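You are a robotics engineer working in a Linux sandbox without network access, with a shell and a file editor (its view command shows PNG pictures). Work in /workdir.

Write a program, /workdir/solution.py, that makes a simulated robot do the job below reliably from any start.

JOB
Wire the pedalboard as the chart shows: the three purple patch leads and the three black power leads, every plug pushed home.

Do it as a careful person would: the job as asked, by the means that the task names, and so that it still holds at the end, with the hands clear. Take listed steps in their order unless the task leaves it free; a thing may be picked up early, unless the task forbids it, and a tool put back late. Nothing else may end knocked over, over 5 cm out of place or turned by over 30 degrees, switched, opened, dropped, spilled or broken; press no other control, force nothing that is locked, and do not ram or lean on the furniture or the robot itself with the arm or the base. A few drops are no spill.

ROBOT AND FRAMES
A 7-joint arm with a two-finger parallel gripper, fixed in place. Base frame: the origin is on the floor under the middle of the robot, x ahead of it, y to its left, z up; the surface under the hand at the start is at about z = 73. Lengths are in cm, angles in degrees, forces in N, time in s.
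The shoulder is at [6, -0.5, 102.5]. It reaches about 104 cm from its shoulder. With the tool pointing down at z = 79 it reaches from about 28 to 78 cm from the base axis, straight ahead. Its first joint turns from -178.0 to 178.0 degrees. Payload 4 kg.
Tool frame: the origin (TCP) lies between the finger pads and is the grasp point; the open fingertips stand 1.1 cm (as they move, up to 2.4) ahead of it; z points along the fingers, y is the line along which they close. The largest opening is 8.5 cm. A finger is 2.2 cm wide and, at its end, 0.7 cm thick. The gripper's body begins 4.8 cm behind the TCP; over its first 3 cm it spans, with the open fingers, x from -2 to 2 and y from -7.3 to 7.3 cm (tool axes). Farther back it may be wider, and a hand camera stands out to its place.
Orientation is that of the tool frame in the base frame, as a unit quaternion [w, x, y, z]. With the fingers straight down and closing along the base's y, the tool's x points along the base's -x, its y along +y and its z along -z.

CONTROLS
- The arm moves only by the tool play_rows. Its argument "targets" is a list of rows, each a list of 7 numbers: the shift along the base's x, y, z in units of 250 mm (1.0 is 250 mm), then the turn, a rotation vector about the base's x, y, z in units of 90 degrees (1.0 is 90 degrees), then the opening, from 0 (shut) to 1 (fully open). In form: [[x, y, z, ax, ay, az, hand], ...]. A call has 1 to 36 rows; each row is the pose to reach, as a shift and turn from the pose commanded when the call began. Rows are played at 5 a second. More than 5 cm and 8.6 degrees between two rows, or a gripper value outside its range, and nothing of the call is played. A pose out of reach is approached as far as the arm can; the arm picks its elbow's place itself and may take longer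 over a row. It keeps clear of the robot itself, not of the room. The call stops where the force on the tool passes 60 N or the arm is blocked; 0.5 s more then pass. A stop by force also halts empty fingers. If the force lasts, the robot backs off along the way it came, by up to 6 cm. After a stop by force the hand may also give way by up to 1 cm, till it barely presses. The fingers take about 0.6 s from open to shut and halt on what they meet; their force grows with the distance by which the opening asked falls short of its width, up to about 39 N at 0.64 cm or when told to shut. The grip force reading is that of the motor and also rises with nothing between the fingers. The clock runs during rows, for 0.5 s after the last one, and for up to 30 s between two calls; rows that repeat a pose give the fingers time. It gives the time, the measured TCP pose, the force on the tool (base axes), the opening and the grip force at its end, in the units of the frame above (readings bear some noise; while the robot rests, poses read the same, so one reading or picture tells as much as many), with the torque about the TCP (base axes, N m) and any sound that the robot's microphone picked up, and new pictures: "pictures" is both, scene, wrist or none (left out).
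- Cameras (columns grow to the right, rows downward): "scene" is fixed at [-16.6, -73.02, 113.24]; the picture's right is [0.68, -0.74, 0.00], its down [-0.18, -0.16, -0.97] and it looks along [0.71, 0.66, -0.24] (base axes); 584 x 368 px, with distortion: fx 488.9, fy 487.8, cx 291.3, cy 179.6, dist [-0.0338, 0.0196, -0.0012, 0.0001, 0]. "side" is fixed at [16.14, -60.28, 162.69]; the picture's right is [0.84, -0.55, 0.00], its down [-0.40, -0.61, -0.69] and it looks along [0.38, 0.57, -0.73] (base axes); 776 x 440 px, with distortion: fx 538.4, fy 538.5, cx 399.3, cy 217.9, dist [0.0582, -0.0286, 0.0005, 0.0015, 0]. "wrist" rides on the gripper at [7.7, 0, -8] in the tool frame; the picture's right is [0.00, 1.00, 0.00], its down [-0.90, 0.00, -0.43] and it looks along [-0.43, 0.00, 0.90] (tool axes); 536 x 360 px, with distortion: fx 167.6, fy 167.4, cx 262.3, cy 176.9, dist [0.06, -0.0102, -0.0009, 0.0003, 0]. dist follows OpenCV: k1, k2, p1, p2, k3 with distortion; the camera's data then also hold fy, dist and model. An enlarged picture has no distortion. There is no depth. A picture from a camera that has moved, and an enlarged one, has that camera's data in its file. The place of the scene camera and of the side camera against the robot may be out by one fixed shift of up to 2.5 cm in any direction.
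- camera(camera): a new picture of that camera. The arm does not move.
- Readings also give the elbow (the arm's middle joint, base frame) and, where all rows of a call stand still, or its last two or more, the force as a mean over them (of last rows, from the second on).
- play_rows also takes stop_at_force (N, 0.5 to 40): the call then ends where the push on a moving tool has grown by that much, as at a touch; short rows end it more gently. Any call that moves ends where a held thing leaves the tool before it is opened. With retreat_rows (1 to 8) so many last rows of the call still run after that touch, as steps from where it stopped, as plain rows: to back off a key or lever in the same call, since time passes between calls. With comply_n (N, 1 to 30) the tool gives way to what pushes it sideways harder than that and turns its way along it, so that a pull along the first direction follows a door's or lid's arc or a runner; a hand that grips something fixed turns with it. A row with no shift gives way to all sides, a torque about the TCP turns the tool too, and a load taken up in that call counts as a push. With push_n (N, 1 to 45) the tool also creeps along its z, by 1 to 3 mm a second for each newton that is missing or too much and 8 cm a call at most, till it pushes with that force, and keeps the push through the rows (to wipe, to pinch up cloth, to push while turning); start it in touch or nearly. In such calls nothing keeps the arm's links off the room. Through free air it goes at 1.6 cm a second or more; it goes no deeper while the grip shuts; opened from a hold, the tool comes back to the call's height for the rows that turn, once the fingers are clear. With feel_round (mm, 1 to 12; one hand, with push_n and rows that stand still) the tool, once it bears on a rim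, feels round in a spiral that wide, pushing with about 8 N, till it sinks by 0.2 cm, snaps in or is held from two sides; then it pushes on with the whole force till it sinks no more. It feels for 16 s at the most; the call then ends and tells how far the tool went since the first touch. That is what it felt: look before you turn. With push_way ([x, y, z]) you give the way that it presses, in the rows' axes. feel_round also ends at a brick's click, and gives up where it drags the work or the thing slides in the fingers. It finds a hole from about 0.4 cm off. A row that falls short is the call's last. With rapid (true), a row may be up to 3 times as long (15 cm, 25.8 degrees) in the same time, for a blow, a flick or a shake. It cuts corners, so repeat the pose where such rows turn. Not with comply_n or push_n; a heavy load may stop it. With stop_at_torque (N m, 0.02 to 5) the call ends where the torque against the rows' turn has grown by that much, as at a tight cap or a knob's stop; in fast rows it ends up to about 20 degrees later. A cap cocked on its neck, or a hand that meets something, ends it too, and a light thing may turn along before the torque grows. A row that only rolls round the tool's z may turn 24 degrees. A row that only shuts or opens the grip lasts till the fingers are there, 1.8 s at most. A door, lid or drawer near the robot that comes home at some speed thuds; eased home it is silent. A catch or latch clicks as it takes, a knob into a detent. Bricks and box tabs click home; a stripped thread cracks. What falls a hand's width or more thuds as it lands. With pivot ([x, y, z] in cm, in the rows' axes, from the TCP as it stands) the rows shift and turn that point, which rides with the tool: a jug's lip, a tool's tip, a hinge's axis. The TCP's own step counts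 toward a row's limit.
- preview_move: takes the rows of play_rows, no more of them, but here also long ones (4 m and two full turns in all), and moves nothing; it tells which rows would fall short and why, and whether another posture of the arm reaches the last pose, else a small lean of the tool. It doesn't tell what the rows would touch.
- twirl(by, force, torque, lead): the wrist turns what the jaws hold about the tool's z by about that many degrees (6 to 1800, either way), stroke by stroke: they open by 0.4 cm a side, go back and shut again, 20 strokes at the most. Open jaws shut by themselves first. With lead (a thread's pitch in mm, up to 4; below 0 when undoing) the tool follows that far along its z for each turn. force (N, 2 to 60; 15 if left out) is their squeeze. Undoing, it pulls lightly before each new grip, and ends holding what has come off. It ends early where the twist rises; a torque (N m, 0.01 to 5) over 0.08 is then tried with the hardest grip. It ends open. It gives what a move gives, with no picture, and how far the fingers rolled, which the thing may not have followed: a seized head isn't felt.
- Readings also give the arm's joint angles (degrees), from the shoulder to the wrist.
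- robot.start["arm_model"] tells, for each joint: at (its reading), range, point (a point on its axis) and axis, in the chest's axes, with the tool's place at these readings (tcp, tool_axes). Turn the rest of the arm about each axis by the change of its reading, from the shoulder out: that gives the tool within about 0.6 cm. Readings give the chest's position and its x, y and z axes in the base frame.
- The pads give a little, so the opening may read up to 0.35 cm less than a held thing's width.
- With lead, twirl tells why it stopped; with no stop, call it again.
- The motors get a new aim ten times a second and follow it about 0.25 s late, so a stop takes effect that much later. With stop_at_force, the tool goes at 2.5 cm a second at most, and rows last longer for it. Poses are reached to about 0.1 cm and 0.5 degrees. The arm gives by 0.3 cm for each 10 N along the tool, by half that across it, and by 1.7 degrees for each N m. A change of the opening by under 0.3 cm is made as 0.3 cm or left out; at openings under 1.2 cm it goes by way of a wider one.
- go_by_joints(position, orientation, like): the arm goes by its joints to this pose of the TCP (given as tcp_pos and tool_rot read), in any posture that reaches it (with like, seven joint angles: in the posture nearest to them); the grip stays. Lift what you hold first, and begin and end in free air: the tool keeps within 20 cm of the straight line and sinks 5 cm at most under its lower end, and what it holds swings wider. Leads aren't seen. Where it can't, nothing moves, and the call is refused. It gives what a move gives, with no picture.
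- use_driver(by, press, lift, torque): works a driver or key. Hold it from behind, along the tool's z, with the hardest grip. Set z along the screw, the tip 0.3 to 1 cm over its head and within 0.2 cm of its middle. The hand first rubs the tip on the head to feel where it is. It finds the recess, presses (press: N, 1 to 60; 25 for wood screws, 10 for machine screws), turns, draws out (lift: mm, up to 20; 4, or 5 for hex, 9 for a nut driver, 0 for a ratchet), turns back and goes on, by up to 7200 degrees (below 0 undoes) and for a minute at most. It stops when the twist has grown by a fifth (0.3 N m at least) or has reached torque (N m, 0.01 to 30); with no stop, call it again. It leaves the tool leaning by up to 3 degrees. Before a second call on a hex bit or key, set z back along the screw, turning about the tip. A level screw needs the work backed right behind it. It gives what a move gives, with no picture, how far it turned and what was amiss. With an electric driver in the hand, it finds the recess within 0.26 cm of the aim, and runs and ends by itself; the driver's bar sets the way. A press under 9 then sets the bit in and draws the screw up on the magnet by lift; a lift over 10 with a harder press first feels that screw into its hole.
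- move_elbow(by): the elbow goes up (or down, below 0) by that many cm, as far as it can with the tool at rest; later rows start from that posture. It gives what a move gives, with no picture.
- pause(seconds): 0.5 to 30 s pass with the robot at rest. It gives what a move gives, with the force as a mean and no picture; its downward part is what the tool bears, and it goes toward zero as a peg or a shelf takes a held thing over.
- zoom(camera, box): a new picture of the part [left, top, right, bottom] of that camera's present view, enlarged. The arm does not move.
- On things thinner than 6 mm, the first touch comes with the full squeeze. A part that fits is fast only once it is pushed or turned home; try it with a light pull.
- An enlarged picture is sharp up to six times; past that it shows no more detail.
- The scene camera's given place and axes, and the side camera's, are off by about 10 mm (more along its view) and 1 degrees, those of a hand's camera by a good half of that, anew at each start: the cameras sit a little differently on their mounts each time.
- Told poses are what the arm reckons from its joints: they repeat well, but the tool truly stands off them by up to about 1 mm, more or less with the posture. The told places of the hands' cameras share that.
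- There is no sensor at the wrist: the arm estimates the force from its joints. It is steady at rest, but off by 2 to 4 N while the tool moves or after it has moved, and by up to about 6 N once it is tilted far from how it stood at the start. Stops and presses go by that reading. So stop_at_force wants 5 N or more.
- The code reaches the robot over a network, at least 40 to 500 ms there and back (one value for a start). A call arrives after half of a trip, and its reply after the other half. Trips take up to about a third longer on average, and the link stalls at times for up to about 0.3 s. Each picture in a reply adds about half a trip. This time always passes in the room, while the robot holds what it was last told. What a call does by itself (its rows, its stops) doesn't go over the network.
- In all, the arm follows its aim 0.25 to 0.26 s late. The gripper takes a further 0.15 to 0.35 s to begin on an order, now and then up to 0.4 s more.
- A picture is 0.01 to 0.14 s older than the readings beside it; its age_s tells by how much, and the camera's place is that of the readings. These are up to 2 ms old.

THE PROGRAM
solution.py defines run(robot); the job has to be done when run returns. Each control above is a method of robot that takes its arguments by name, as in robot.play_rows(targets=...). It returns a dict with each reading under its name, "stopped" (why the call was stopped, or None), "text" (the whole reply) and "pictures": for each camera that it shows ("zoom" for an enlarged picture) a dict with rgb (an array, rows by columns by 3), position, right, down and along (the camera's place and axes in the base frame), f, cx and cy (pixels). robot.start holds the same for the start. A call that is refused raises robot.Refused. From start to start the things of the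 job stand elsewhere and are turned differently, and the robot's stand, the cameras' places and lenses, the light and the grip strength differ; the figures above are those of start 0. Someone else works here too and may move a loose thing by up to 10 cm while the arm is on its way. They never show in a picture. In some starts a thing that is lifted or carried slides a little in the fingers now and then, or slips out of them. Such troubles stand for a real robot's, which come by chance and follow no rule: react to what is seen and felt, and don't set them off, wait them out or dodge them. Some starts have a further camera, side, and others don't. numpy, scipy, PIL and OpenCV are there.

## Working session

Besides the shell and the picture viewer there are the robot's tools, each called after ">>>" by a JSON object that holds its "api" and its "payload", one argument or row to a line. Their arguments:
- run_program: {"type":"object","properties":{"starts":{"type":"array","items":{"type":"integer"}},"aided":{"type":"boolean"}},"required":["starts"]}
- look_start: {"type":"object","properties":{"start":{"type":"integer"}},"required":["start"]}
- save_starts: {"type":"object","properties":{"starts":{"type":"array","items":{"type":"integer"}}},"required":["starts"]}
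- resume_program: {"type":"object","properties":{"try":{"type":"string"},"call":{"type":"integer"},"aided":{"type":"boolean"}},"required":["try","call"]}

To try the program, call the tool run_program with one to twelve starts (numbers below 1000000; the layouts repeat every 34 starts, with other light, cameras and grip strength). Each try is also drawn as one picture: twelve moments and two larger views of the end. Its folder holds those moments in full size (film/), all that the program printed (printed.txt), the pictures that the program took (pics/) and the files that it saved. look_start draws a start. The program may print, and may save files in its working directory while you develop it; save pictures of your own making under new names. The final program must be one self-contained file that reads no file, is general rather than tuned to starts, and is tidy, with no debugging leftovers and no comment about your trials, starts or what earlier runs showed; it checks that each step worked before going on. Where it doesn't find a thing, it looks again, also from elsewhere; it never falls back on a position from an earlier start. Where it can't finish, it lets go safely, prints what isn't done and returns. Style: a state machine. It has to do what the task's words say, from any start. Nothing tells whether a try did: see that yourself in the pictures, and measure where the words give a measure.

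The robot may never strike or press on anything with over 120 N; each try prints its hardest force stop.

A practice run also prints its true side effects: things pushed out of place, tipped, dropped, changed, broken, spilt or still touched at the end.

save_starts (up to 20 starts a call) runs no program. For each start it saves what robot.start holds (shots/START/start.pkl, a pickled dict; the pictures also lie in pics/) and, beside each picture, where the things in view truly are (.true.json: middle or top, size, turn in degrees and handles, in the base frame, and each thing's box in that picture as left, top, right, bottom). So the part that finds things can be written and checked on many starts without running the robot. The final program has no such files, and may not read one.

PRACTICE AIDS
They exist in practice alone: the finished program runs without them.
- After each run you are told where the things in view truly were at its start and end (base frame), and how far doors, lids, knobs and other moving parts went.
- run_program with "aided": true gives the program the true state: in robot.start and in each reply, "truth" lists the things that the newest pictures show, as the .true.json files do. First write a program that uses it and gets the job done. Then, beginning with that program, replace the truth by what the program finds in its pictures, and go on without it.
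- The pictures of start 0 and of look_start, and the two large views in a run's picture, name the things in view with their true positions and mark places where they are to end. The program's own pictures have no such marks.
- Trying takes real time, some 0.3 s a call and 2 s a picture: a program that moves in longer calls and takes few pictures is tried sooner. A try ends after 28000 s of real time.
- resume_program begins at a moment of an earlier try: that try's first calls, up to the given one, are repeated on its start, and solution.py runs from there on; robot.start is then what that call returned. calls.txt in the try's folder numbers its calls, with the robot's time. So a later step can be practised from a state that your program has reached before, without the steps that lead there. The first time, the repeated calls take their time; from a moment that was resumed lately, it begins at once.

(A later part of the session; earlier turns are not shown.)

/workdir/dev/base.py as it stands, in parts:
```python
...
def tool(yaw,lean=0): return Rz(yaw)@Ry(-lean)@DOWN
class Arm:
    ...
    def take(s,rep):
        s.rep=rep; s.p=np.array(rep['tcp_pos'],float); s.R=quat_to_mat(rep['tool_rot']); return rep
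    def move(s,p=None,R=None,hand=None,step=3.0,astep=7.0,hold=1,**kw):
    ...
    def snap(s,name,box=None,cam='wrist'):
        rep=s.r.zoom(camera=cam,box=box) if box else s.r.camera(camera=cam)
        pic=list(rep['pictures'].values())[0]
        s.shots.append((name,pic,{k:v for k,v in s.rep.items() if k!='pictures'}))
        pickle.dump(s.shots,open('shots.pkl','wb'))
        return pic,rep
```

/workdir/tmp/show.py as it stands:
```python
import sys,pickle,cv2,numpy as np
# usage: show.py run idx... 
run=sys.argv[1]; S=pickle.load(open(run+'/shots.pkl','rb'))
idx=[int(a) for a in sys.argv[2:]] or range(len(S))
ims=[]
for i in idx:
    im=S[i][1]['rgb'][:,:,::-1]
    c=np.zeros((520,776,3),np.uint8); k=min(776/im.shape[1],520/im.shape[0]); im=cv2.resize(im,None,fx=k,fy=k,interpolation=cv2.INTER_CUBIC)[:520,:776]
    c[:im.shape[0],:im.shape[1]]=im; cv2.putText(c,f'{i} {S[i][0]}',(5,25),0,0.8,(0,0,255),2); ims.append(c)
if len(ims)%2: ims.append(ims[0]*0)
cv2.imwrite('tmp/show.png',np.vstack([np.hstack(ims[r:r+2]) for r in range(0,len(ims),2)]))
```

View /workdir/tmp/show.png

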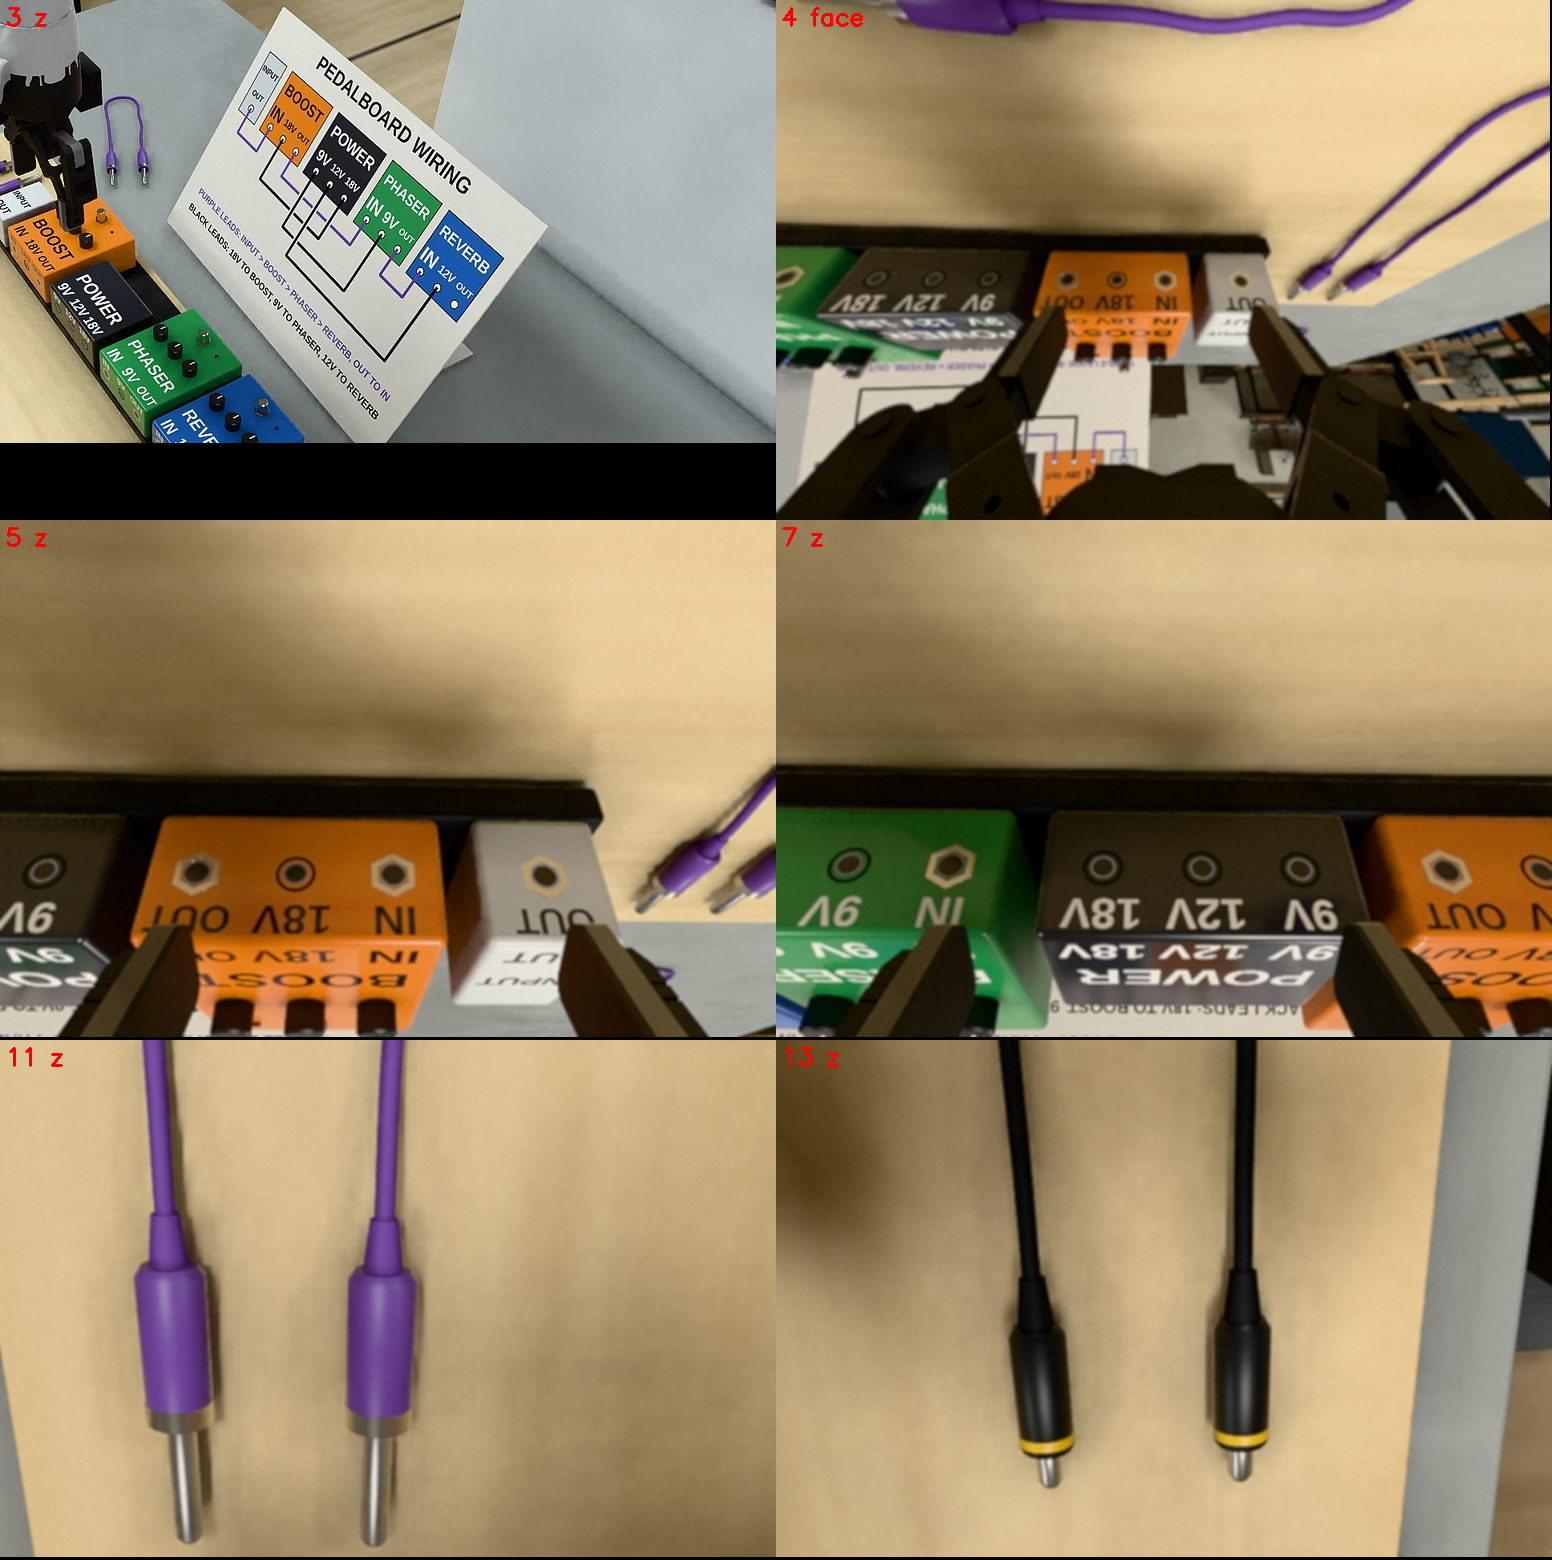

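View /workdir/runs/004_start0/film.png

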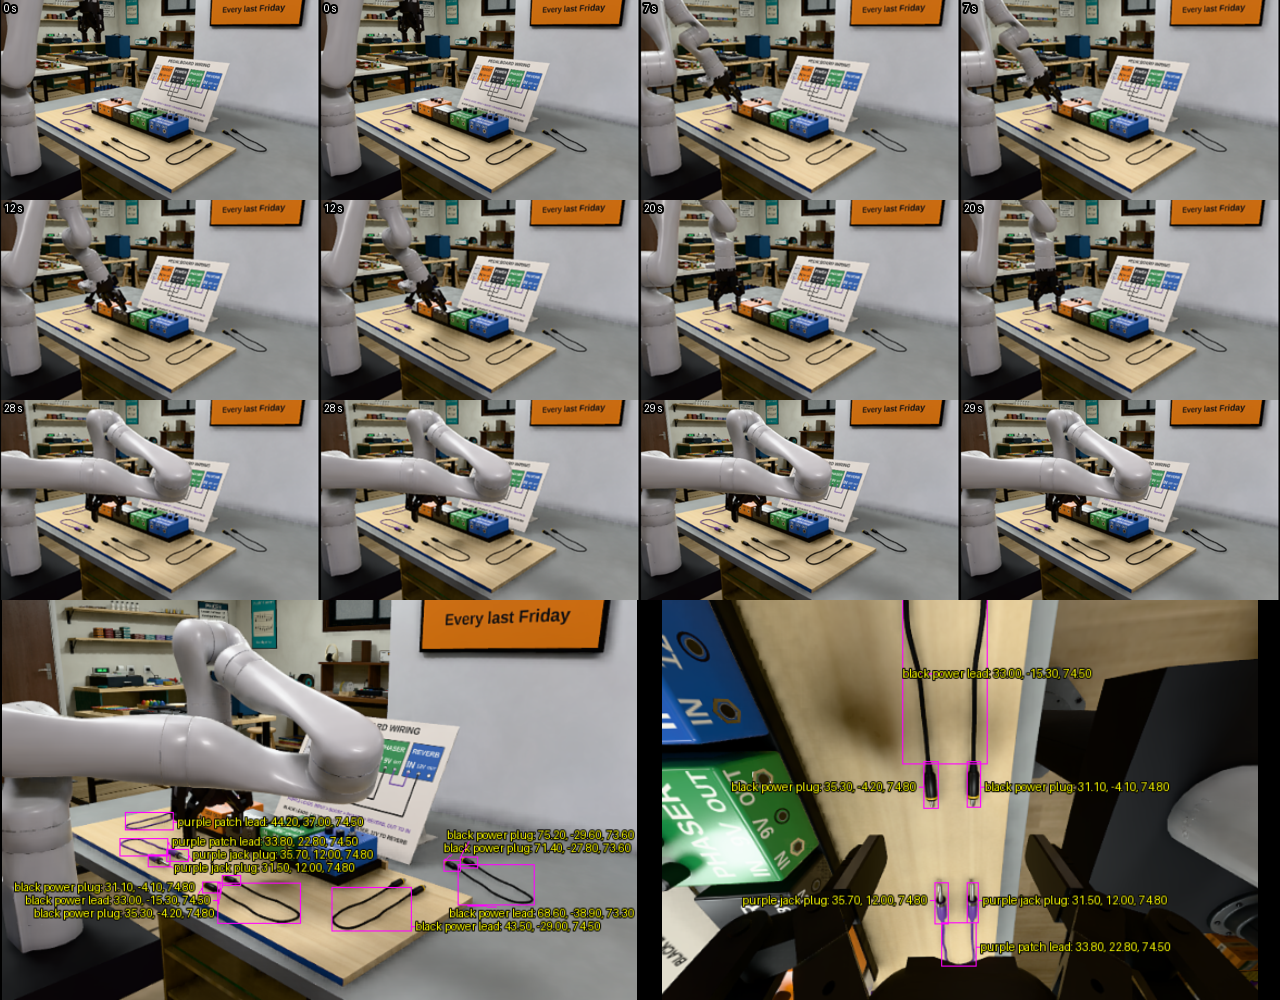

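```bash
cd /workdir; ls runs/004_start0/film; python3 - <<'E'
import pickle
S=pickle.load(open('runs/004_start0/shots.pkl','rb'))
for i,(n,p,r) in enumerate(S):
    print(i,n,p['rgb'].shape,p['f'],p['cx'],p['cy'],p['position'],r['tcp_pos'],r['tool_rot'],r['joint angles'])
E
head -40 runs/004_start0/printed.txt | cut -c1-300
```

```text
00_0s.png
01_0s.png
02_7s.png
03_7s.png
04_12s.png
05_12s.png
06_20s.png
07_20s.png
08_28s.png
09_28s.png
10_29s.png
11_29s.png
0 over (360, 536, 3) 167.6 262.3 176.9 [ 37.36   5.06 107.95] [44.96, 4.99, 99.96] [-0.001, 0.001, 1.0, 0.0] [-13.3, 16.4, -26.4, 98.0, 7.8, 67.4, 164.8]
1 z (357, 536, 3) 337.6 257.4 172.3 [ 37.36   5.07 107.96] [44.96, 4.99, 99.96] [-0.001, 0.001, 1.0, 0.0] [-13.3, 16.4, -26.4, 98.0, 7.8, 67.4, 164.8]
2 z (357, 536, 3) 174.8 263.0 175.3 [ 37.36   5.07 107.96] [44.96, 4.99, 99.96] [-0.001, 0.001, 1.0, 0.0] [-13.3, 16.4, -26.4, 98.0, 7.8, 67.4, 164.8]
3 z (443, 776, 3) 1039.7 166.7 303.3 [ 16.14 -60.28 162.69] [44.96, 4.99, 99.96] [-0.001, 0.001, 1.0, 0.0] [-13.3, 16.4, -26.4, 98.0, 7.8, 67.4, 164.8]
4 face (360, 536, 3) 167.6 262.3 176.9 [33.37 20.   86.02] [44.0, 20.01, 83.0] [0.261, -0.002, 0.965, 0.001] [73.2, 33.5, 43.5, 134.1, 41.4, -5.8, 98.4]
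5 z (357, 536, 3) 338.4 257.4 210.9 [33.38 20.   86.03] [44.0, 20.01, 83.0] [0.261, -0.002, 0.965, 0.001] [73.2, 33.5, 43.5, 134.1, 41.4, -5.8, 98.4]
6 face (360, 536, 3) 167.6 262.3 176.9 [33.49  5.11 86.22] [44.08, 5.06, 83.08] [0.255, 0.001, 0.967, -0.001] [19.9, 24.2, 9.7, 144.9, -6.7, -18.0, 174.8]
7 z (357, 536, 3) 338.4 257.4 210.9 [33.48  5.12 86.21] [44.08, 5.06, 83.08] [0.255, 0.001, 0.967, -0.001] [19.9, 24.2, 9.7, 144.9, -6.7, -18.0, 174.8]
8 face (360, 536, 3) 167.6 262.3 176.9 [33.48  2.51 86.36] [44.0, 2.32, 83.14] [0.252, 0.004, 0.968, -0.004] [12.6, 23.6, 8.2, 145.2, -0.6, -17.6, 174.2]
9 z (357, 536, 3) 338.4 257.4 210.9 [33.46  2.51 86.35] [44.0, 2.32, 83.14] [0.252, 0.004, 0.968, -0.004] [12.6, 23.6, 8.2, 145.2, -0.6, -17.6, 174.2]
10 plug (360, 536, 3) 167.6 262.3 176.9 [35.74 19.74 91.99] [35.73, 12.0, 83.99] [-0.001, 0.708, 0.706, 0.001] [37.3, 21.9, 19.9, 127.2, -13.7, 32.8, 82.8]
11 z (357, 536, 3) 604.6 258.6 273.9 [35.73 19.74 91.99] [35.73, 12.0, 83.99] [-0.001, 0.708, 0.706, 0.001] [37.3, 21.9, 19.9, 127.2, -13.7, 32.8, 82.8]
12 plug (360, 536, 3) 167.6 262.3 176.9 [ 32.62 -11.56  91.98] [33.03, -3.94, 83.98] [0.0, -0.684, 0.729, 0.0] [-46.6, 94.2, -124.5, 133.4, 67.8, 117.5, 175.5]
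13 z (357, 536, 3) 604.6 258.6 273.9 [ 32.61 -11.55  91.99] [33.03, -3.94, 83.98] [0.0, -0.684, 0.729, 0.0] [-46.6, 94.2, -124.5, 133.4, 67.8, 117.5, 175.5]
None
taken
2.01 times; it has an f, cx and cy of its own {'position': array([ 37.36,   5.07, 107.96]), 'right': array([-0.001 ,  1.    , -0.0027]), 'down': array([0.903 , 0.0021, 0.4297]), 'along': array([ 0.4297, -0.0021, -0.903 ]), 'f': 337.6, 'cx': 257.4, 'cy': 172.3, 'age_s': 0.108, 'rgb': (357, 536, 3)}
{'position': array([ 37.36,   5.07, 107.96]), 'right': array([-9.0e-04,  1.0e+00, -2.7e-03]), 'down': array([0.903 , 0.002 , 0.4297]), 'along': array([ 0.4297, -0.002 , -0.903 ]), 'f': 174.8, 'cx': 263.0, 'cy': 175.3, 'age_s': 0.094, 'rgb': (357, 536, 3)}
{'position': array([ 16.14, -60.28, 162.69]), 'right': array([ 0.837 , -0.5472,  0.    ]), 'down': array([-0.3983, -0.6092, -0.6858]), 'along': array([ 0.3753,  0.574 , -0.7278]), 'f': 1039.7, 'cx': 166.7, 'cy': 303.3, 'age_s': 0.11, 'rgb': (443, 776, 3)}
time_s: 6.7
tcp_pos: [44.0, 20.01, 83.0]
tool_rot: [0.261, -0.002, 0.965, 0.001]
force: [-0.4, -2.1, -0.7]
wrist_torque: [0.35, -0.16, 0.1]
grip_width: 8.53
grasp_force: 0.1
joint angles: [73.2, 33.5, 43.5, 134.1, 41.4, -5.8, 98.4]
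elbow: [13.51, 22.39, 137.29]
joints allow a turn about the tool's z of: [360.0, -120.0]
chest position: [0.02, -0.01, 102.47]
chest axes: [[1.0, 0.0, 0.0], [0.0, 1.0, 0.0], [0.0, 0.0, 1.0]]
{'position': array([33.38, 20.  , 86.03]), 'right': array([-0.0062,  1.    , -0.0011]), 'down': array([0.5646, 0.0043, 0.8254]), 'along': array([ 0.8254,  0.0045, -0.5646]), 'f': 338.4, 'cx': 257.4, 'cy': 210.9, 'age_s': 0.094, 'rgb': (357, 536, 3)}
time_s: 11.9
tcp_pos: [44.08, 5.06, 83.08]
tool_rot: [0.255, 0.001, 0.967, -0.001]
force: [-0.8, -2.3, -1.2]
wrist_torque: [0.47, -0.32, 0.07]
grip_width: 8.53
grasp_force: 0.1
joint angles: [19.9, 24.2, 9.7, 144.9, -6.7, -18.0, 174.8]
elbow: [22.49, 5.41, 140.81]
joints allow a turn about the tool's z of: [360.0, 0.0]
chest position: [0.02, -0.01, 102.47]
chest axes: [[1.0, 0.0, 0.0], [0.0, 1.0, 0.0], [0.0, 0.0, 1.0]]
{'position': array([33.48,  5.12, 86.21]), 'right': array([ 2.0e-04,  1.0e+00, -3.8e-03]), 'down': array([0.5726, 0.003 , 0.8198]), 'along': array([ 0.8198, -0.0023, -0.5726]), 'f': 338.4, 'cx': 257.4, 'cy': 210.9, 'age_s': 0.085, 'rgb': (357, 536, 3)}
time_s: 13.9
tcp_pos: [44.0, 2.32, 83.14]
tool_rot: [0.252, 0.004, 0.968, -0.004]
force: [0.4, -1.2, -0.2]
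wrist_torque: [0.25, -0.09, 0.09]
grip_width: 8.53
grasp_force: 0.1
joint angles: [12.6, 23.6, 8.2, 145.2, -0.6, -17.6, 174.2]
elbow: [22.71, 3.19, 140.99]
```

```bash
cd /workdir; cat > dev/kin.py <<'E'
import pickle, numpy as np, sys
from scipy.spatial.transform import Rotation as Rot
from scipy.optimize import least_squares
sys.path.insert(0,'/workdir/dev')
from base import *
class Kin:
    def __init__(s,start):
        m=start['arm_model']; s.at=np.array(m['at']); s.pt=np.array(m['point']); s.ax=np.array(m['axis']); s.ax/=np.linalg.norm(s.ax,axis=1)[:,None]
        s.tcp=np.array(m['tcp']); s.R0=np.array(m['tool_axes']).T; s.c=np.array(start['chest position']); s.rng=np.array(m['range'])
    def fk(s,q,pts=False):
        R=np.eye(3); t=np.zeros(3); P=[]
        for i in range(7):
            P.append(R@s.pt[i]+t+s.c)
            Ri=Rot.from_rotvec(s.ax[i]*np.radians(q[i]-s.at[i])).as_matrix()
            t=R@(s.pt[i]-Ri@s.pt[i])+t; R=R@Ri
        return (R@s.tcp+t+s.c,R@s.R0,np.array(P)) if pts else (R@s.tcp+t+s.c,R@s.R0)
    def ik(s,p,R,q0,fix):
        def f(q):
            a,b=s.fk(q); return np.r_[a-p,Rot.from_matrix(b@R.T).as_rotvec()*30,(q[fix[0]]-fix[1])*.2]
        r=least_squares(f,q0); return r.x,r.cost
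if __name__=='__main__':
    np.set_printoptions(precision=1,suppress=True,linewidth=150)
    st=pickle.load(open('shots/0/start.pkl','rb')); K=Kin(st)
    S=pickle.load(open('runs/004_start0/shots.pkl','rb'))
    for n,p,r in S[::3]: print(K.fk(r['joint angles'])[0],r['tcp_pos'])
    for r in (28,32,40,48,60,75,85):
        for j3 in (0,10,20,40):
            q,c=K.ik(np.array([r,0,77.]),tool(0),[0,40,0,110,0,30,180],(2,j3))
            print(r,j3,q,round(c,3),K.fk(q,True)[2][3])
E
python3 dev/kin.py
```

```text
[ 45.1   5.  100. ] [44.96, 4.99, 99.96]
[ 45.1   5.  100. ] [44.96, 4.99, 99.96]
[44.1  5.1 83.1] [44.08, 5.06, 83.08]
[44.1  2.3 83.2] [44.0, 2.32, 83.14]
[33. -4. 84.] [33.03, -3.94, 83.98]
28 0 [ -0.3  28.8  -0.  148.1   0.1   3.1 180.2] 0.0 [ 26.3  -0.7 139.3]
28 10 [  7.3  28.8  10.  148.4 -56.9   5.7 238.3] 0.0 [ 26.3   2.  139.3]
28 20 [ 14.7  29.5  20.  148.7 -71.2  10.2 253.8] 0.0 [ 26.4   4.7 139. ]
28 40 [ 28.8  33.   40.  149.2 -78.5  20.9 264.1] 0.0 [ 26.7  10.6 137.5]
32 0 [ -0.3  29.8   0.  140.9   0.    9.3 180.2] 0.0 [ 26.9  -0.6 139. ]
32 10 [  7.3  29.8  10.  141.2 -28.2  10.5 209.1] 0.0 [ 26.9   2.1 138.9]
32 20 [ 14.9  30.5  20.  141.5 -47.   13.7 228.7] 0.0 [ 27.    5.  138.6]
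32 40 [ 29.1  34.3  40.  142.  -65.1  23.5 248.7] 0.0 [ 27.4  11.1 137. ]
40 0 [ -0.2  33.6  -0.  126.5   0.   19.9 180.2] 0.0 [ 29.3  -0.6 137.5]
40 10 [  7.2  33.7  10.  126.8 -15.8  20.6 196. ] 0.0 [ 29.3   2.4 137.4]
40 20 [ 14.6  34.5  20.  127.1 -29.9  22.9 210. ] 0.0 [ 29.4   5.5 137. ]
40 40 [ 28.5  38.6  40.  127.6 -50.7  31.2 231.1] 0.0 [ 29.7  12.1 135.1]
48 0 [ -0.2  38.8  -0.  111.4   0.   29.7 180.2] 0.0 [ 32.4  -0.6 135.2]
48 10 [  6.8  38.9  10.  111.7 -12.4  30.4 191.8] 0.0 [ 32.4   2.6 135.1]
48 20 [ 13.7  39.8  20.  112.  -24.2  32.3 202.7] 0.0 [ 32.5   5.8 134.7]
48 40 [ 26.7  44.2  40.  112.5 -44.3  39.8 221.2] 0.0 [ 32.8  12.7 132.4]
60 0 [ -0.1  48.9   0.   86.    0.   45.1 180.1] 0.0 [ 37.7  -0.6 130.1]
60 10 [  5.7  49.   10.   86.3 -10.5  45.7 188.3] 0.0 [ 37.7   2.6 130. ]
60 20 [ 11.4  49.8  20.   86.6 -20.8  47.3 196.2] 0.0 [ 37.8   5.8 129.4]
60 40 [ 22.2  54.1  40.   87.1 -40.1  53.9 210.5] 0.0 [ 38.1  12.3 126.8]
75 0 [ -0.1  68.5   0.   39.9   0.   71.6 180.1] 0.0 [ 45.2  -0.6 117.9]
75 10 [  2.8  68.5  10.   40.2  -9.8  71.9 183.9] 0.0 [ 45.2   1.4 117.8]
75 20 [  5.8  68.9  20.   40.5 -19.5  72.9 187.7] 0.0 [ 45.2   3.4 117.4]
75 40 [ 11.2  71.2  40.   41.  -38.7  76.6 194.4] 0.0 [ 45.4   7.1 115.6]
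85 0 [ -0.1  86.    0.    0.   -0.   88.6 180.1] 7.779 [ 48.   -0.6 105.4]
85 10 [ -0.1  85.7  10.    0.3 -10.   88.6 180.1] 7.777 [ 48.   -0.6 105.5]
85 20 [  0.1  85.4  20.    0.6 -20.   88.6 180.1] 7.773 [ 48.   -0.5 105.6]
85 40 [  0.4  85.   40.    1.1 -40.   88.8 180.3] 7.757 [ 48.   -0.4 105.7]
```

```bash
cd /workdir; cat > dev/geo.py <<'E'
import numpy as np, cv2
def axes(p): return np.array([p['right'],p['down'],p['along']],float)
def project(p,X):
    X=np.asarray(X,float); c=(X-p['position'])@axes(p).T
    x=c[...,0]/c[...,2]; y=c[...,1]/c[...,2]
    if 'dist' in p:
        k1,k2,p1,p2,k3=p['dist']; r=x*x+y*y; g=1+k1*r+k2*r*r+k3*r**3
        x,y=x*g+2*p1*x*y+p2*(r+2*x*x), y*g+p1*(r+2*y*y)+2*p2*x*y
    return np.stack([p['f']*x+p['cx'],p.get('fy',p['f'])*y+p['cy']],-1)
def ray(p,uv):
    uv=np.asarray(uv,float).reshape(-1,2)
    K=np.array([[p['f'],0,p['cx']],[0,p.get('fy',p['f']),p['cy']],[0,0,1]])
    n=cv2.undistortPoints(uv[:,None],K,np.array(p.get('dist',[0]*5),float))[:,0]
    d=np.c_[n,np.ones(len(n))]@axes(p); return d/np.linalg.norm(d,axis=1)[:,None]
def tri(obs):
    A=np.zeros((3,3)); b=np.zeros(3)
    for p,uv in obs:
        d=ray(p,uv)[0]; M=np.eye(3)-np.outer(d,d); A+=M; b+=M@p['position']
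    return np.linalg.solve(A,b)
def rect(p,o,ex,ey,w,h,s):
    u,v=np.meshgrid(np.arange(int(w*s))/s,np.arange(int(h*s))/s)
    X=np.array(o)+u[...,None]*np.array(ex)+v[...,None]*np.array(ey)
    uv=project(p,X).astype(np.float32)
    return cv2.remap(p['rgb'],uv[...,0],uv[...,1],cv2.INTER_CUBIC)
E
python3 - <<'E'
import sys; sys.path.insert(0,'dev')
from geo import *; import pickle
S=pickle.load(open('runs/004_start0/shots.pkl','rb'))
k=776/536
# boost OUT and power 9V, seen in 5 and 7
print(tri([(S[5][1],np.array([196,872-520])/k),(S[7][1],np.array([1446-776,871-520])/k)]))
print(tri([(S[5][1],np.array([44,870-520])/k),(S[7][1],np.array([1299-776,869-520])/k)]))
E
```

```text
[47.01903221 14.49324496 78.49899279]
[46.86349074  9.80218878 78.53398854]
```

```bash
cd /workdir; cat dev/base.py > solution.py; cat >> solution.py <<'E'
def mq(R):
    q=Rot.from_matrix(R).as_quat(); return [float(q[3]),float(q[0]),float(q[1]),float(q[2])]
def run(robot):
    a=Arm(robot)
    def log(n):
        r=a.rep; print(n,r['time_s'],r['tcp_pos'],r['joint angles'],r['force'],r['stopped'],[l for l in r['text'].split('\n') if 'reach' in l])
    rep=a.take(robot.go_by_joints(position=[45,5,105],orientation=mq(tool(0)),like=[10,15,20,90,170,-75,10])); print(rep['text'])
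    for p,yaw,lean in [([45,5,100],0,0),([45,25,100],0,0),([45,-18,100],0,0),([50,5,92],0,0),([52,5,92],90,0),([52,5,92],0,0),([52,5,92],-90,0),([44,18,84],0,0),([44,7,84],0,0),([44,-4,84],0,0),([44,-14,84],0,0),
        ([36,-4,82],90,0),([31,-4,80],90,0),([36,12,82],0,0),([31.5,12,80],-90,0),([45,35,90],0,0),([62,36,90],0,0),([68,33,84],-110,0),([45,30,105],0,0),([45,-25,105],0,0),([68,-30,86],70,0),([42,0,100],0,20)]:
        a.move(p,tool(yaw,lean)); log((p,yaw)); a.snap('v',[0,0,536,360] if p[2]>=100 else [114,50,414,250])
    a.move([36,22,86],tool(0))
    for h in (1,.5,.25,0):
        a.move(hand=h,hold=6); log(h); print(a.rep['grip_width']); a.snap('f',[154,130,374,280])
E
```

```text
(no output)
```

>>> {"api": "run_program", "payload": {
  "starts": [0]
}}

```text
start 0: the program ran to its end; ended at 105 s after 54 calls; force stops 0; side effects: none; picture: runs/005_start0/film.png
truly, at the start (base frame, cm): purple patch lead middle [74.1, 40.4, 73.3]; purple jack plug middle [70.8, 29.9, 73.6], turned 151.0 degrees; purple jack plug middle [67.1, 31.9, 73.6], turned 151.0 degrees; purple patch lead middle [44.2, 37.0, 74.5]; purple jack plug middle [55.1, 38.9, 74.8], turned -91.0 degrees; purple jack plug middle [55.0, 34.7, 74.8], turned -91.0 degrees; purple patch lead middle [33.8, 22.8, 74.5]; purple jack plug middle [35.7, 12.0, 74.8], turned 179.0 degrees; purple jack plug middle [31.5, 12.0, 74.8], turned 179.0 degrees; black power lead middle [33.0, -15.3, 74.5]; black power plug middle [31.1, -4.1, 74.8], turned -1.0 degrees; black power plug middle [35.3, -4.2, 74.8], turned -1.0 degrees; black power lead middle [68.6, -38.9, 73.3]; black power plug middle [71.4, -27.8, 73.6], turned -25.0 degrees; black power plug middle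 [75.2, -29.6, 73.6], turned -25.0 degrees; black power lead middle [43.5, -29.0, 74.5]
truly, at the end (base frame, cm): purple patch lead middle [74.1, 40.4, 73.3]; purple jack plug middle [70.8, 29.9, 73.6], turned 151.0 degrees; purple jack plug middle [67.1, 31.9, 73.6], turned 151.0 degrees; purple patch lead middle [44.2, 37.0, 74.5]; purple jack plug middle [55.1, 38.9, 74.8], turned -91.0 degrees; purple jack plug middle [55.0, 34.7, 74.8], turned -91.0 degrees; purple patch lead middle [33.8, 22.8, 74.5]; purple jack plug middle [35.7, 12.0, 74.8], turned 179.0 degrees; purple jack plug middle [31.5, 12.0, 74.8], turned 179.0 degrees; black power lead middle [33.0, -15.3, 74.5]; black power plug middle [31.1, -4.1, 74.8], turned -1.0 degrees; black power plug middle [35.3, -4.2, 74.8], turned -1.0 degrees; black power lead middle [68.6, -38.9, 73.3]; black power plug middle [71.4, -27.8, 73.6], turned -25.0 degrees; black power plug middle [75.2, -29.6, 73.6], turned -25.0 degrees; black power lead middle [43.5, -29.0, 74.5]
.96, 5.01, 91.96] [23.9, 29.2, 26.7, 94.9, 165.2, -59.6, 97.7] [0.8, 1.3, 1.3] None []
([52, 5, 92], 0) 31.6 [52.02, 5.0, 92.03] [37.8, 34.2, 49.6, 95.2, 151.9, -64.3, 19.4] [-0.9, -1.4, -0.2] None []
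([52, 5, 92], -90) 35.5 [52.01, 5.03, 92.01] [47.9, 44.1, 72.5, 96.0, 136.3, -73.3, -56.4] [-0.4, -0.6, -0.2] None []
([44, 18, 84], 0) 39.5 [43.94, 18.0, 84.0] [56.8, 37.1, 46.9, 109.4, 144.7, -49.3, 8.6] [0.4, -0.7, 0.4] None []
([44, 7, 84], 0) 41.7 [44.05, 6.99, 83.98] [42.9, 33.2, 46.5, 116.1, 145.5, -44.9, 24.4] [0.8, 0.9, 1.0] None []
([44, -4, 84], 0) 43.9 [43.97, -4.04, 84.05] [26.2, 32.7, 45.8, 116.5, 146.7, -44.8, 39.8] [0.3, 0.5, -0.2] None []
([44, -14, 84], 0) 46.0 [44.05, -14.04, 84.04] [10.9, 34.9, 45.4, 112.4, 146.0, -46.9, 53.4] [-0.4, 0.1, -0.6] None []
([36, -4, 82], 90) 50.0 [35.99, -3.93, 81.98] [9.4, 23.7, 22.0, 131.8, 160.6, -27.3, 118.4] [-0.4, 1.7, -0.4] None []
([31, -4, 80], 90) 51.8 [30.99, -4.02, 79.98] [4.1, 23.6, 17.2, 141.1, 156.6, -17.6, 124.3] [1.4, 0.2, 0.0] None []
([36, 12, 82], 0) 55.7 [35.97, 12.01, 81.98] [58.9, 31.8, 50.8, 128.4, 138.8, -37.9, 22.2] [-1.0, -2.6, -0.1] None []
([31.5, 12, 80], -90) 59.7 [31.56, 11.95, 80.02] [73.3, 42.4, 70.9, 137.2, 117.9, -46.0, -46.1] [-0.1, 1.1, 0.1] None []
([45, 35, 90], 0) 63.7 [44.91, 35.01, 89.94] [70.5, 44.2, 52.0, 84.0, 144.2, -69.6, -13.5] [-0.1, 1.5, 1.0] None []
([62, 36, 90], 0) 66.2 [62.0, 35.99, 89.97] [46.6, 61.1, 47.7, 41.9, 139.7, -87.9, -16.9] [-0.3, 0.1, 0.3] None []
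([68, 33, 84], -110) 70.9 [68.03, 33.03, 84.03] [39.7, 72.3, 59.6, 30.0, 124.9, -91.0, -124.2] [-0.3, -0.3, -0.2] None []
([45, 30, 105], 0) 75.5 [45.03, 30.03, 105.07] [67.0, 30.9, 51.8, 73.8, 156.3, -86.2, -17.7] [-0.2, -0.5, 1.4] None []
([45, -25, 105], 0) 80.8 [45.01, -25.05, 104.94] [1.6, 27.8, 56.2, 80.2, 157.0, -84.1, 53.9] [0.4, 0.8, -2.8] None []
([68, -30, 86], 70) 84.4 [67.91, -30.0, 85.94] [-18.1, 65.1, 31.8, 34.3, 151.2, -85.4, 105.1] [-0.1, 2.1, 0.7] None []
([42, 0, 100], 0) 89.7 [42.01, 0.09, 100.11] [81.5, 31.9, 116.8, 123.3, 134.2, -61.7, 54.2] [1.0, -1.5, 0.0] None []
1 95.0 [36.0, 21.92, 85.95] [87.4, 55.4, 89.9, 118.1, 121.1, -74.3, 26.2] [-0.3, 0.7, 1.7] None []
8.53
0.5 98.2 [36.0, 21.92, 85.95] [87.4, 55.4, 89.9, 118.1, 121.1, -74.3, 26.2] [-0.1, 0.7, 1.9] None []
4.25
0.25 101.2 [36.0, 21.92, 85.95] [87.4, 55.4, 89.9, 118.1, 121.1, -74.3, 26.2] [0.0, 0.6, 1.9] None []
2.18
0 104.3 [36.0, 21.92, 85.95] [87.4, 55.4, 89.9, 118.1, 121.1, -74.3, 26.2] [-0.2, 0.7, 1.9] None []
0.0
```

```bash
cd /workdir; head -22 runs/005_start0/printed.txt | cut -c1-220; python3 tmp/show.py runs/005_start0 0 1 3 4 8 17 22 25
```

```text
time_s: 11.7
tcp_pos: [45.01, 5.03, 104.98]
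tool_rot: [-0.002, 0.0, 1.0, 0.0]
force: [-0.3, -0.5, -0.7]
wrist_torque: [0.27, 0.0, -0.03]
grip_width: 8.53
grasp_force: 0.0
joint angles: [26.7, 12.5, 24.5, 92.4, 174.7, -76.4, -1.4]
elbow: [14.71, 3.7, 143.5]
chest position: [0.02, -0.01, 102.47]
chest axes: [[1.0, 0.0, 0.0], [0.0, 1.0, 0.0], [0.0, 0.0, 1.0]]
([45, 5, 100], 0) 13.1 [45.01, 4.96, 100.04] [26.3, 14.4, 24.2, 99.6, 173.7, -67.0, -0.4] [-0.2, 1.1, 1.4] None []
([45, 25, 100], 0) 15.8 [44.98, 25.03, 99.96] [45.0, 23.5, 18.4, 86.3, 172.3, -71.5, -25.6] [1.0, -0.9, -1.1] None []
([45, -18, 100], 0) 20.3 [44.99, -18.07, 99.96] [-1.9, 20.4, 32.1, 92.9, 168.5, -70.1, 36.4] [-0.1, 1.3, 0.3] None []
([50, 5, 92], 0) 23.5 [50.05, 5.04, 92.06] [25.1, 26.6, 26.5, 99.0, 166.7, -57.4, 6.0] [0.6, -0.7, 0.0] None []
([52, 5, 92], 90) 27.5 [51.96, 5.01, 91.96] [23.9, 29.2, 26.7, 94.9, 165.2, -59.6, 97.7] [0.8, 1.3, 1.3] None []
([52, 5, 92], 0) 31.6 [52.02, 5.0, 92.03] [37.8, 34.2, 49.6, 95.2, 151.9, -64.3, 19.4] [-0.9, -1.4, -0.2] None []
([52, 5, 92], -90) 35.5 [52.01, 5.03, 92.01] [47.9, 44.1, 72.5, 96.0, 136.3, -73.3, -56.4] [-0.4, -0.6, -0.2] None []
([44, 18, 84], 0) 39.5 [43.94, 18.0, 84.0] [56.8, 37.1, 46.9, 109.4, 144.7, -49.3, 8.6] [0.4, -0.7, 0.4] None []
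([44, 7, 84], 0) 41.7 [44.05, 6.99, 83.98] [42.9, 33.2, 46.5, 116.1, 145.5, -44.9, 24.4] [0.8, 0.9, 1.0] None []
([44, -4, 84], 0) 43.9 [43.97, -4.04, 84.05] [26.2, 32.7, 45.8, 116.5, 146.7, -44.8, 39.8] [0.3, 0.5, -0.2] None []
([44, -14, 84], 0) 46.0 [44.05, -14.04, 84.04] [10.9, 34.9, 45.4, 112.4, 146.0, -46.9, 53.4] [-0.4, 0.1, -0.6] None []
```

View /workdir/tmp/show.png

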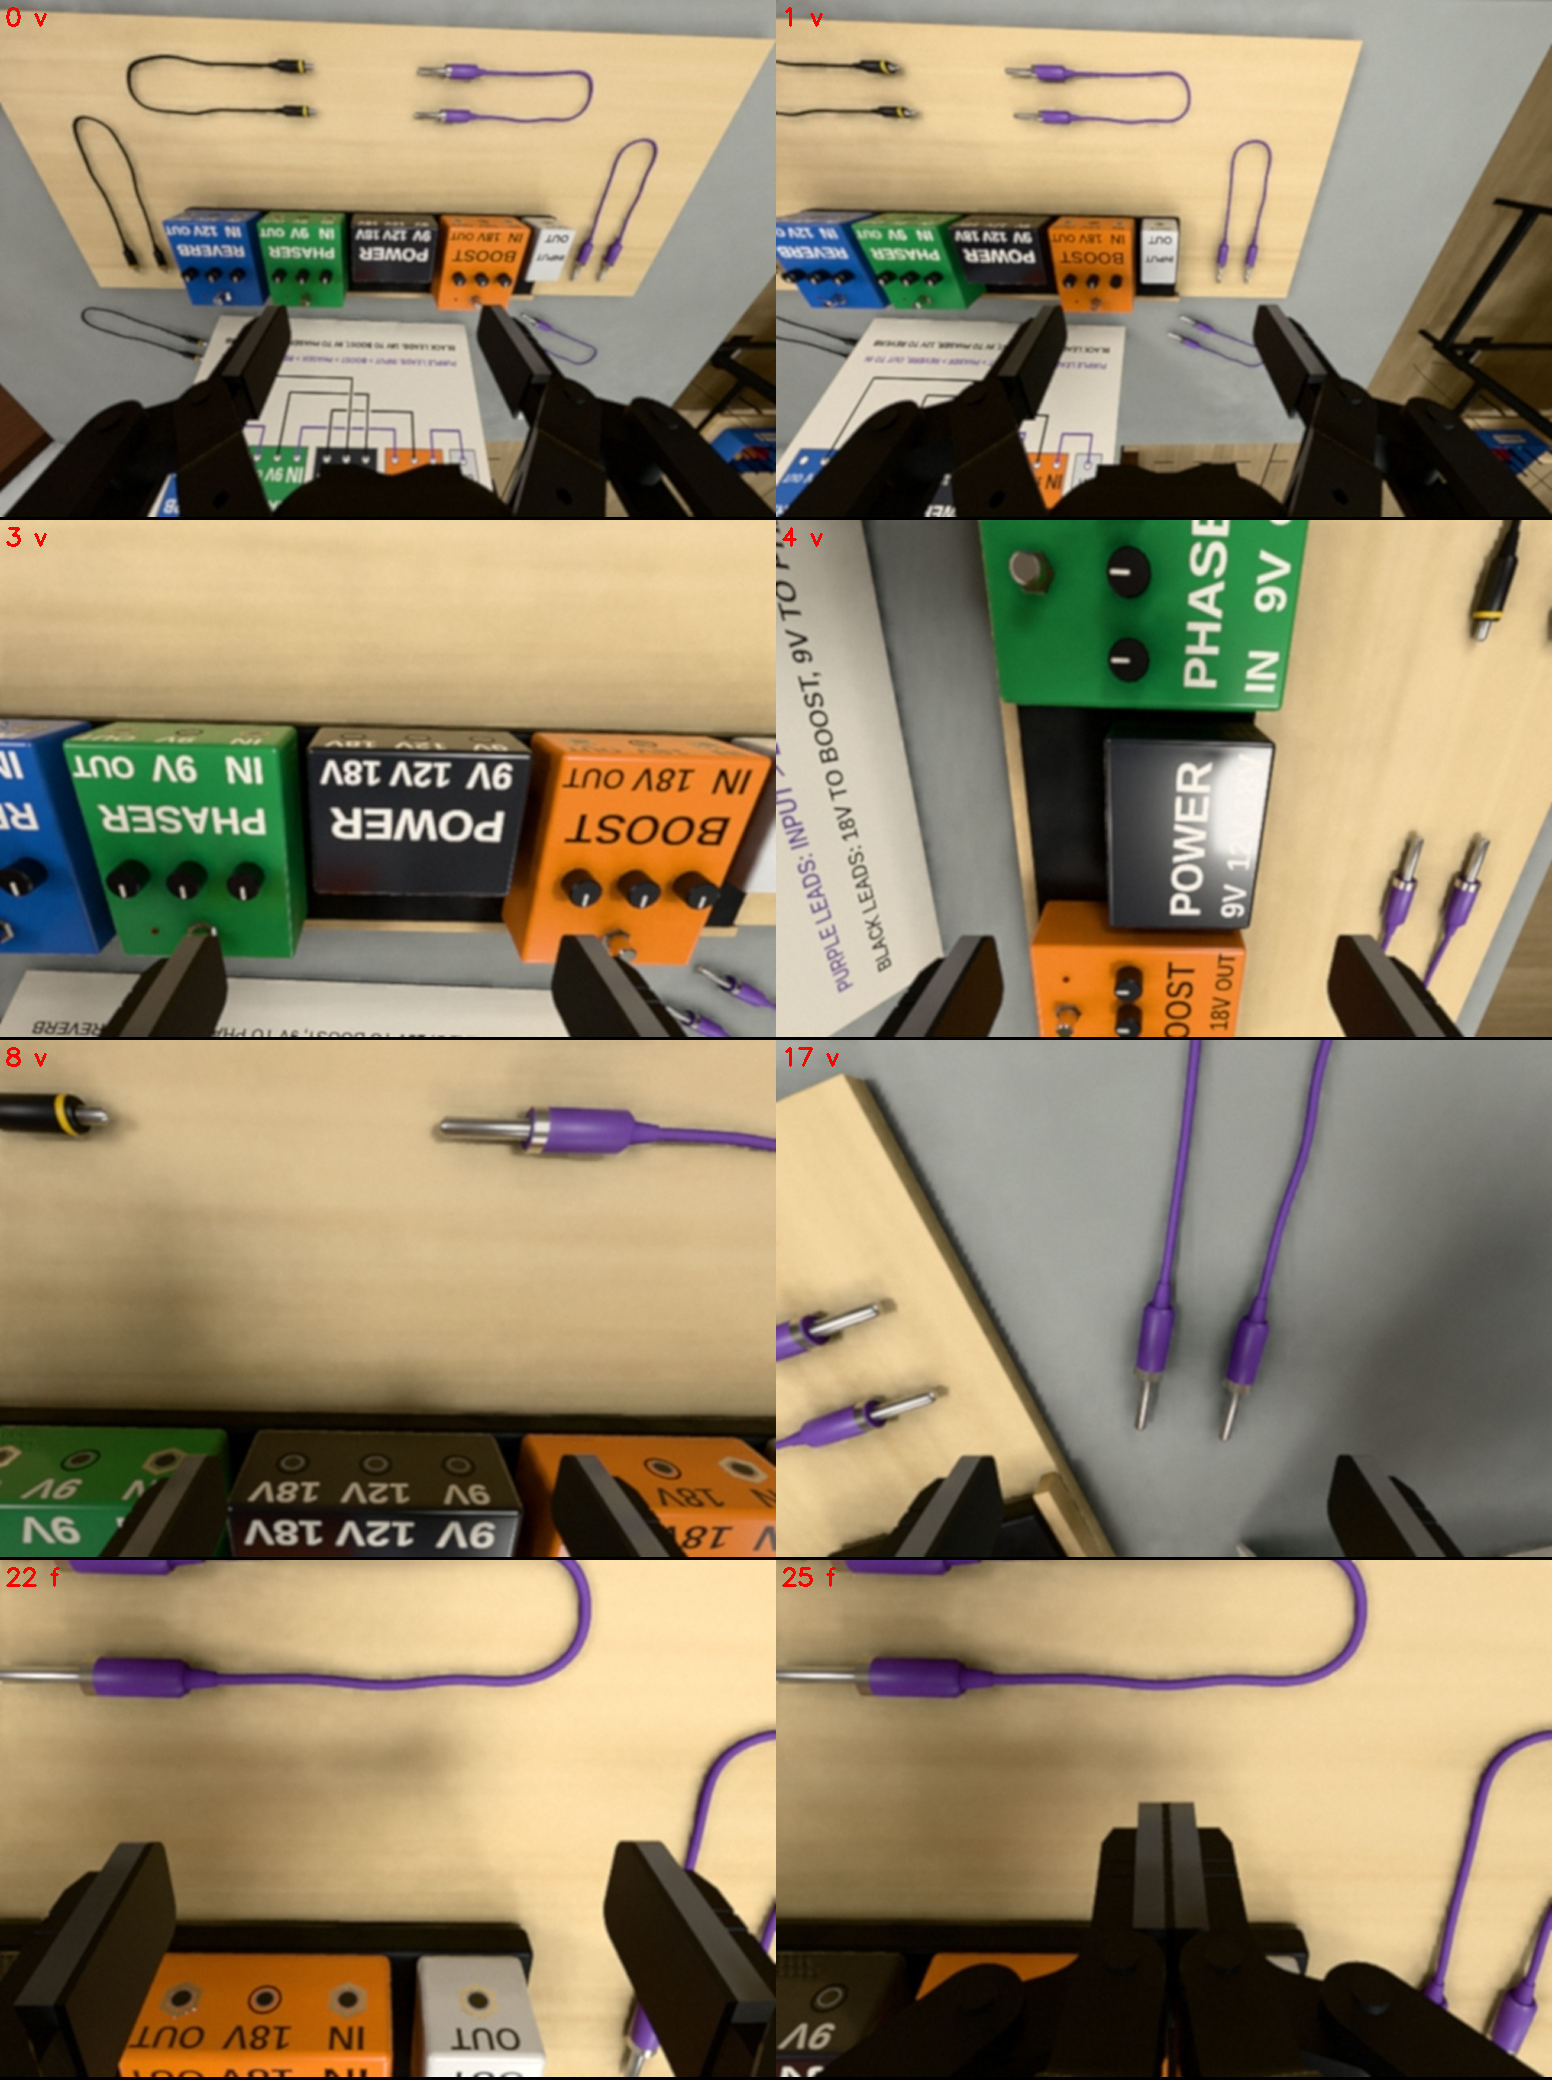

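```bash
cd /workdir; python3 - <<'E'
import sys; sys.path.insert(0,'dev')
from geo import *; import pickle
S=pickle.load(open('runs/004_start0/shots.pkl','rb')); T=pickle.load(open('runs/005_start0/shots.pkl','rb'))
ims=[]
for p in [S[5][1],S[7][1],T[7][1],T[9][1],T[10][1],T[22][1]]:
    ims.append(rect(p,[47,30,82],[0,-1,0],[0,0,-1],52,8,30))
im=np.vstack(ims)[:,:,::-1].copy()
for y in range(-20,31,5): cv2.putText(im,str(y),((30-y)*30,12),0,.4,(0,0,255),1); cv2.line(im,((30-y)*30,0),((30-y)*30,20),(0,0,255))
cv2.imwrite('tmp/r.png',im)
E
```

```text
(no output)
```

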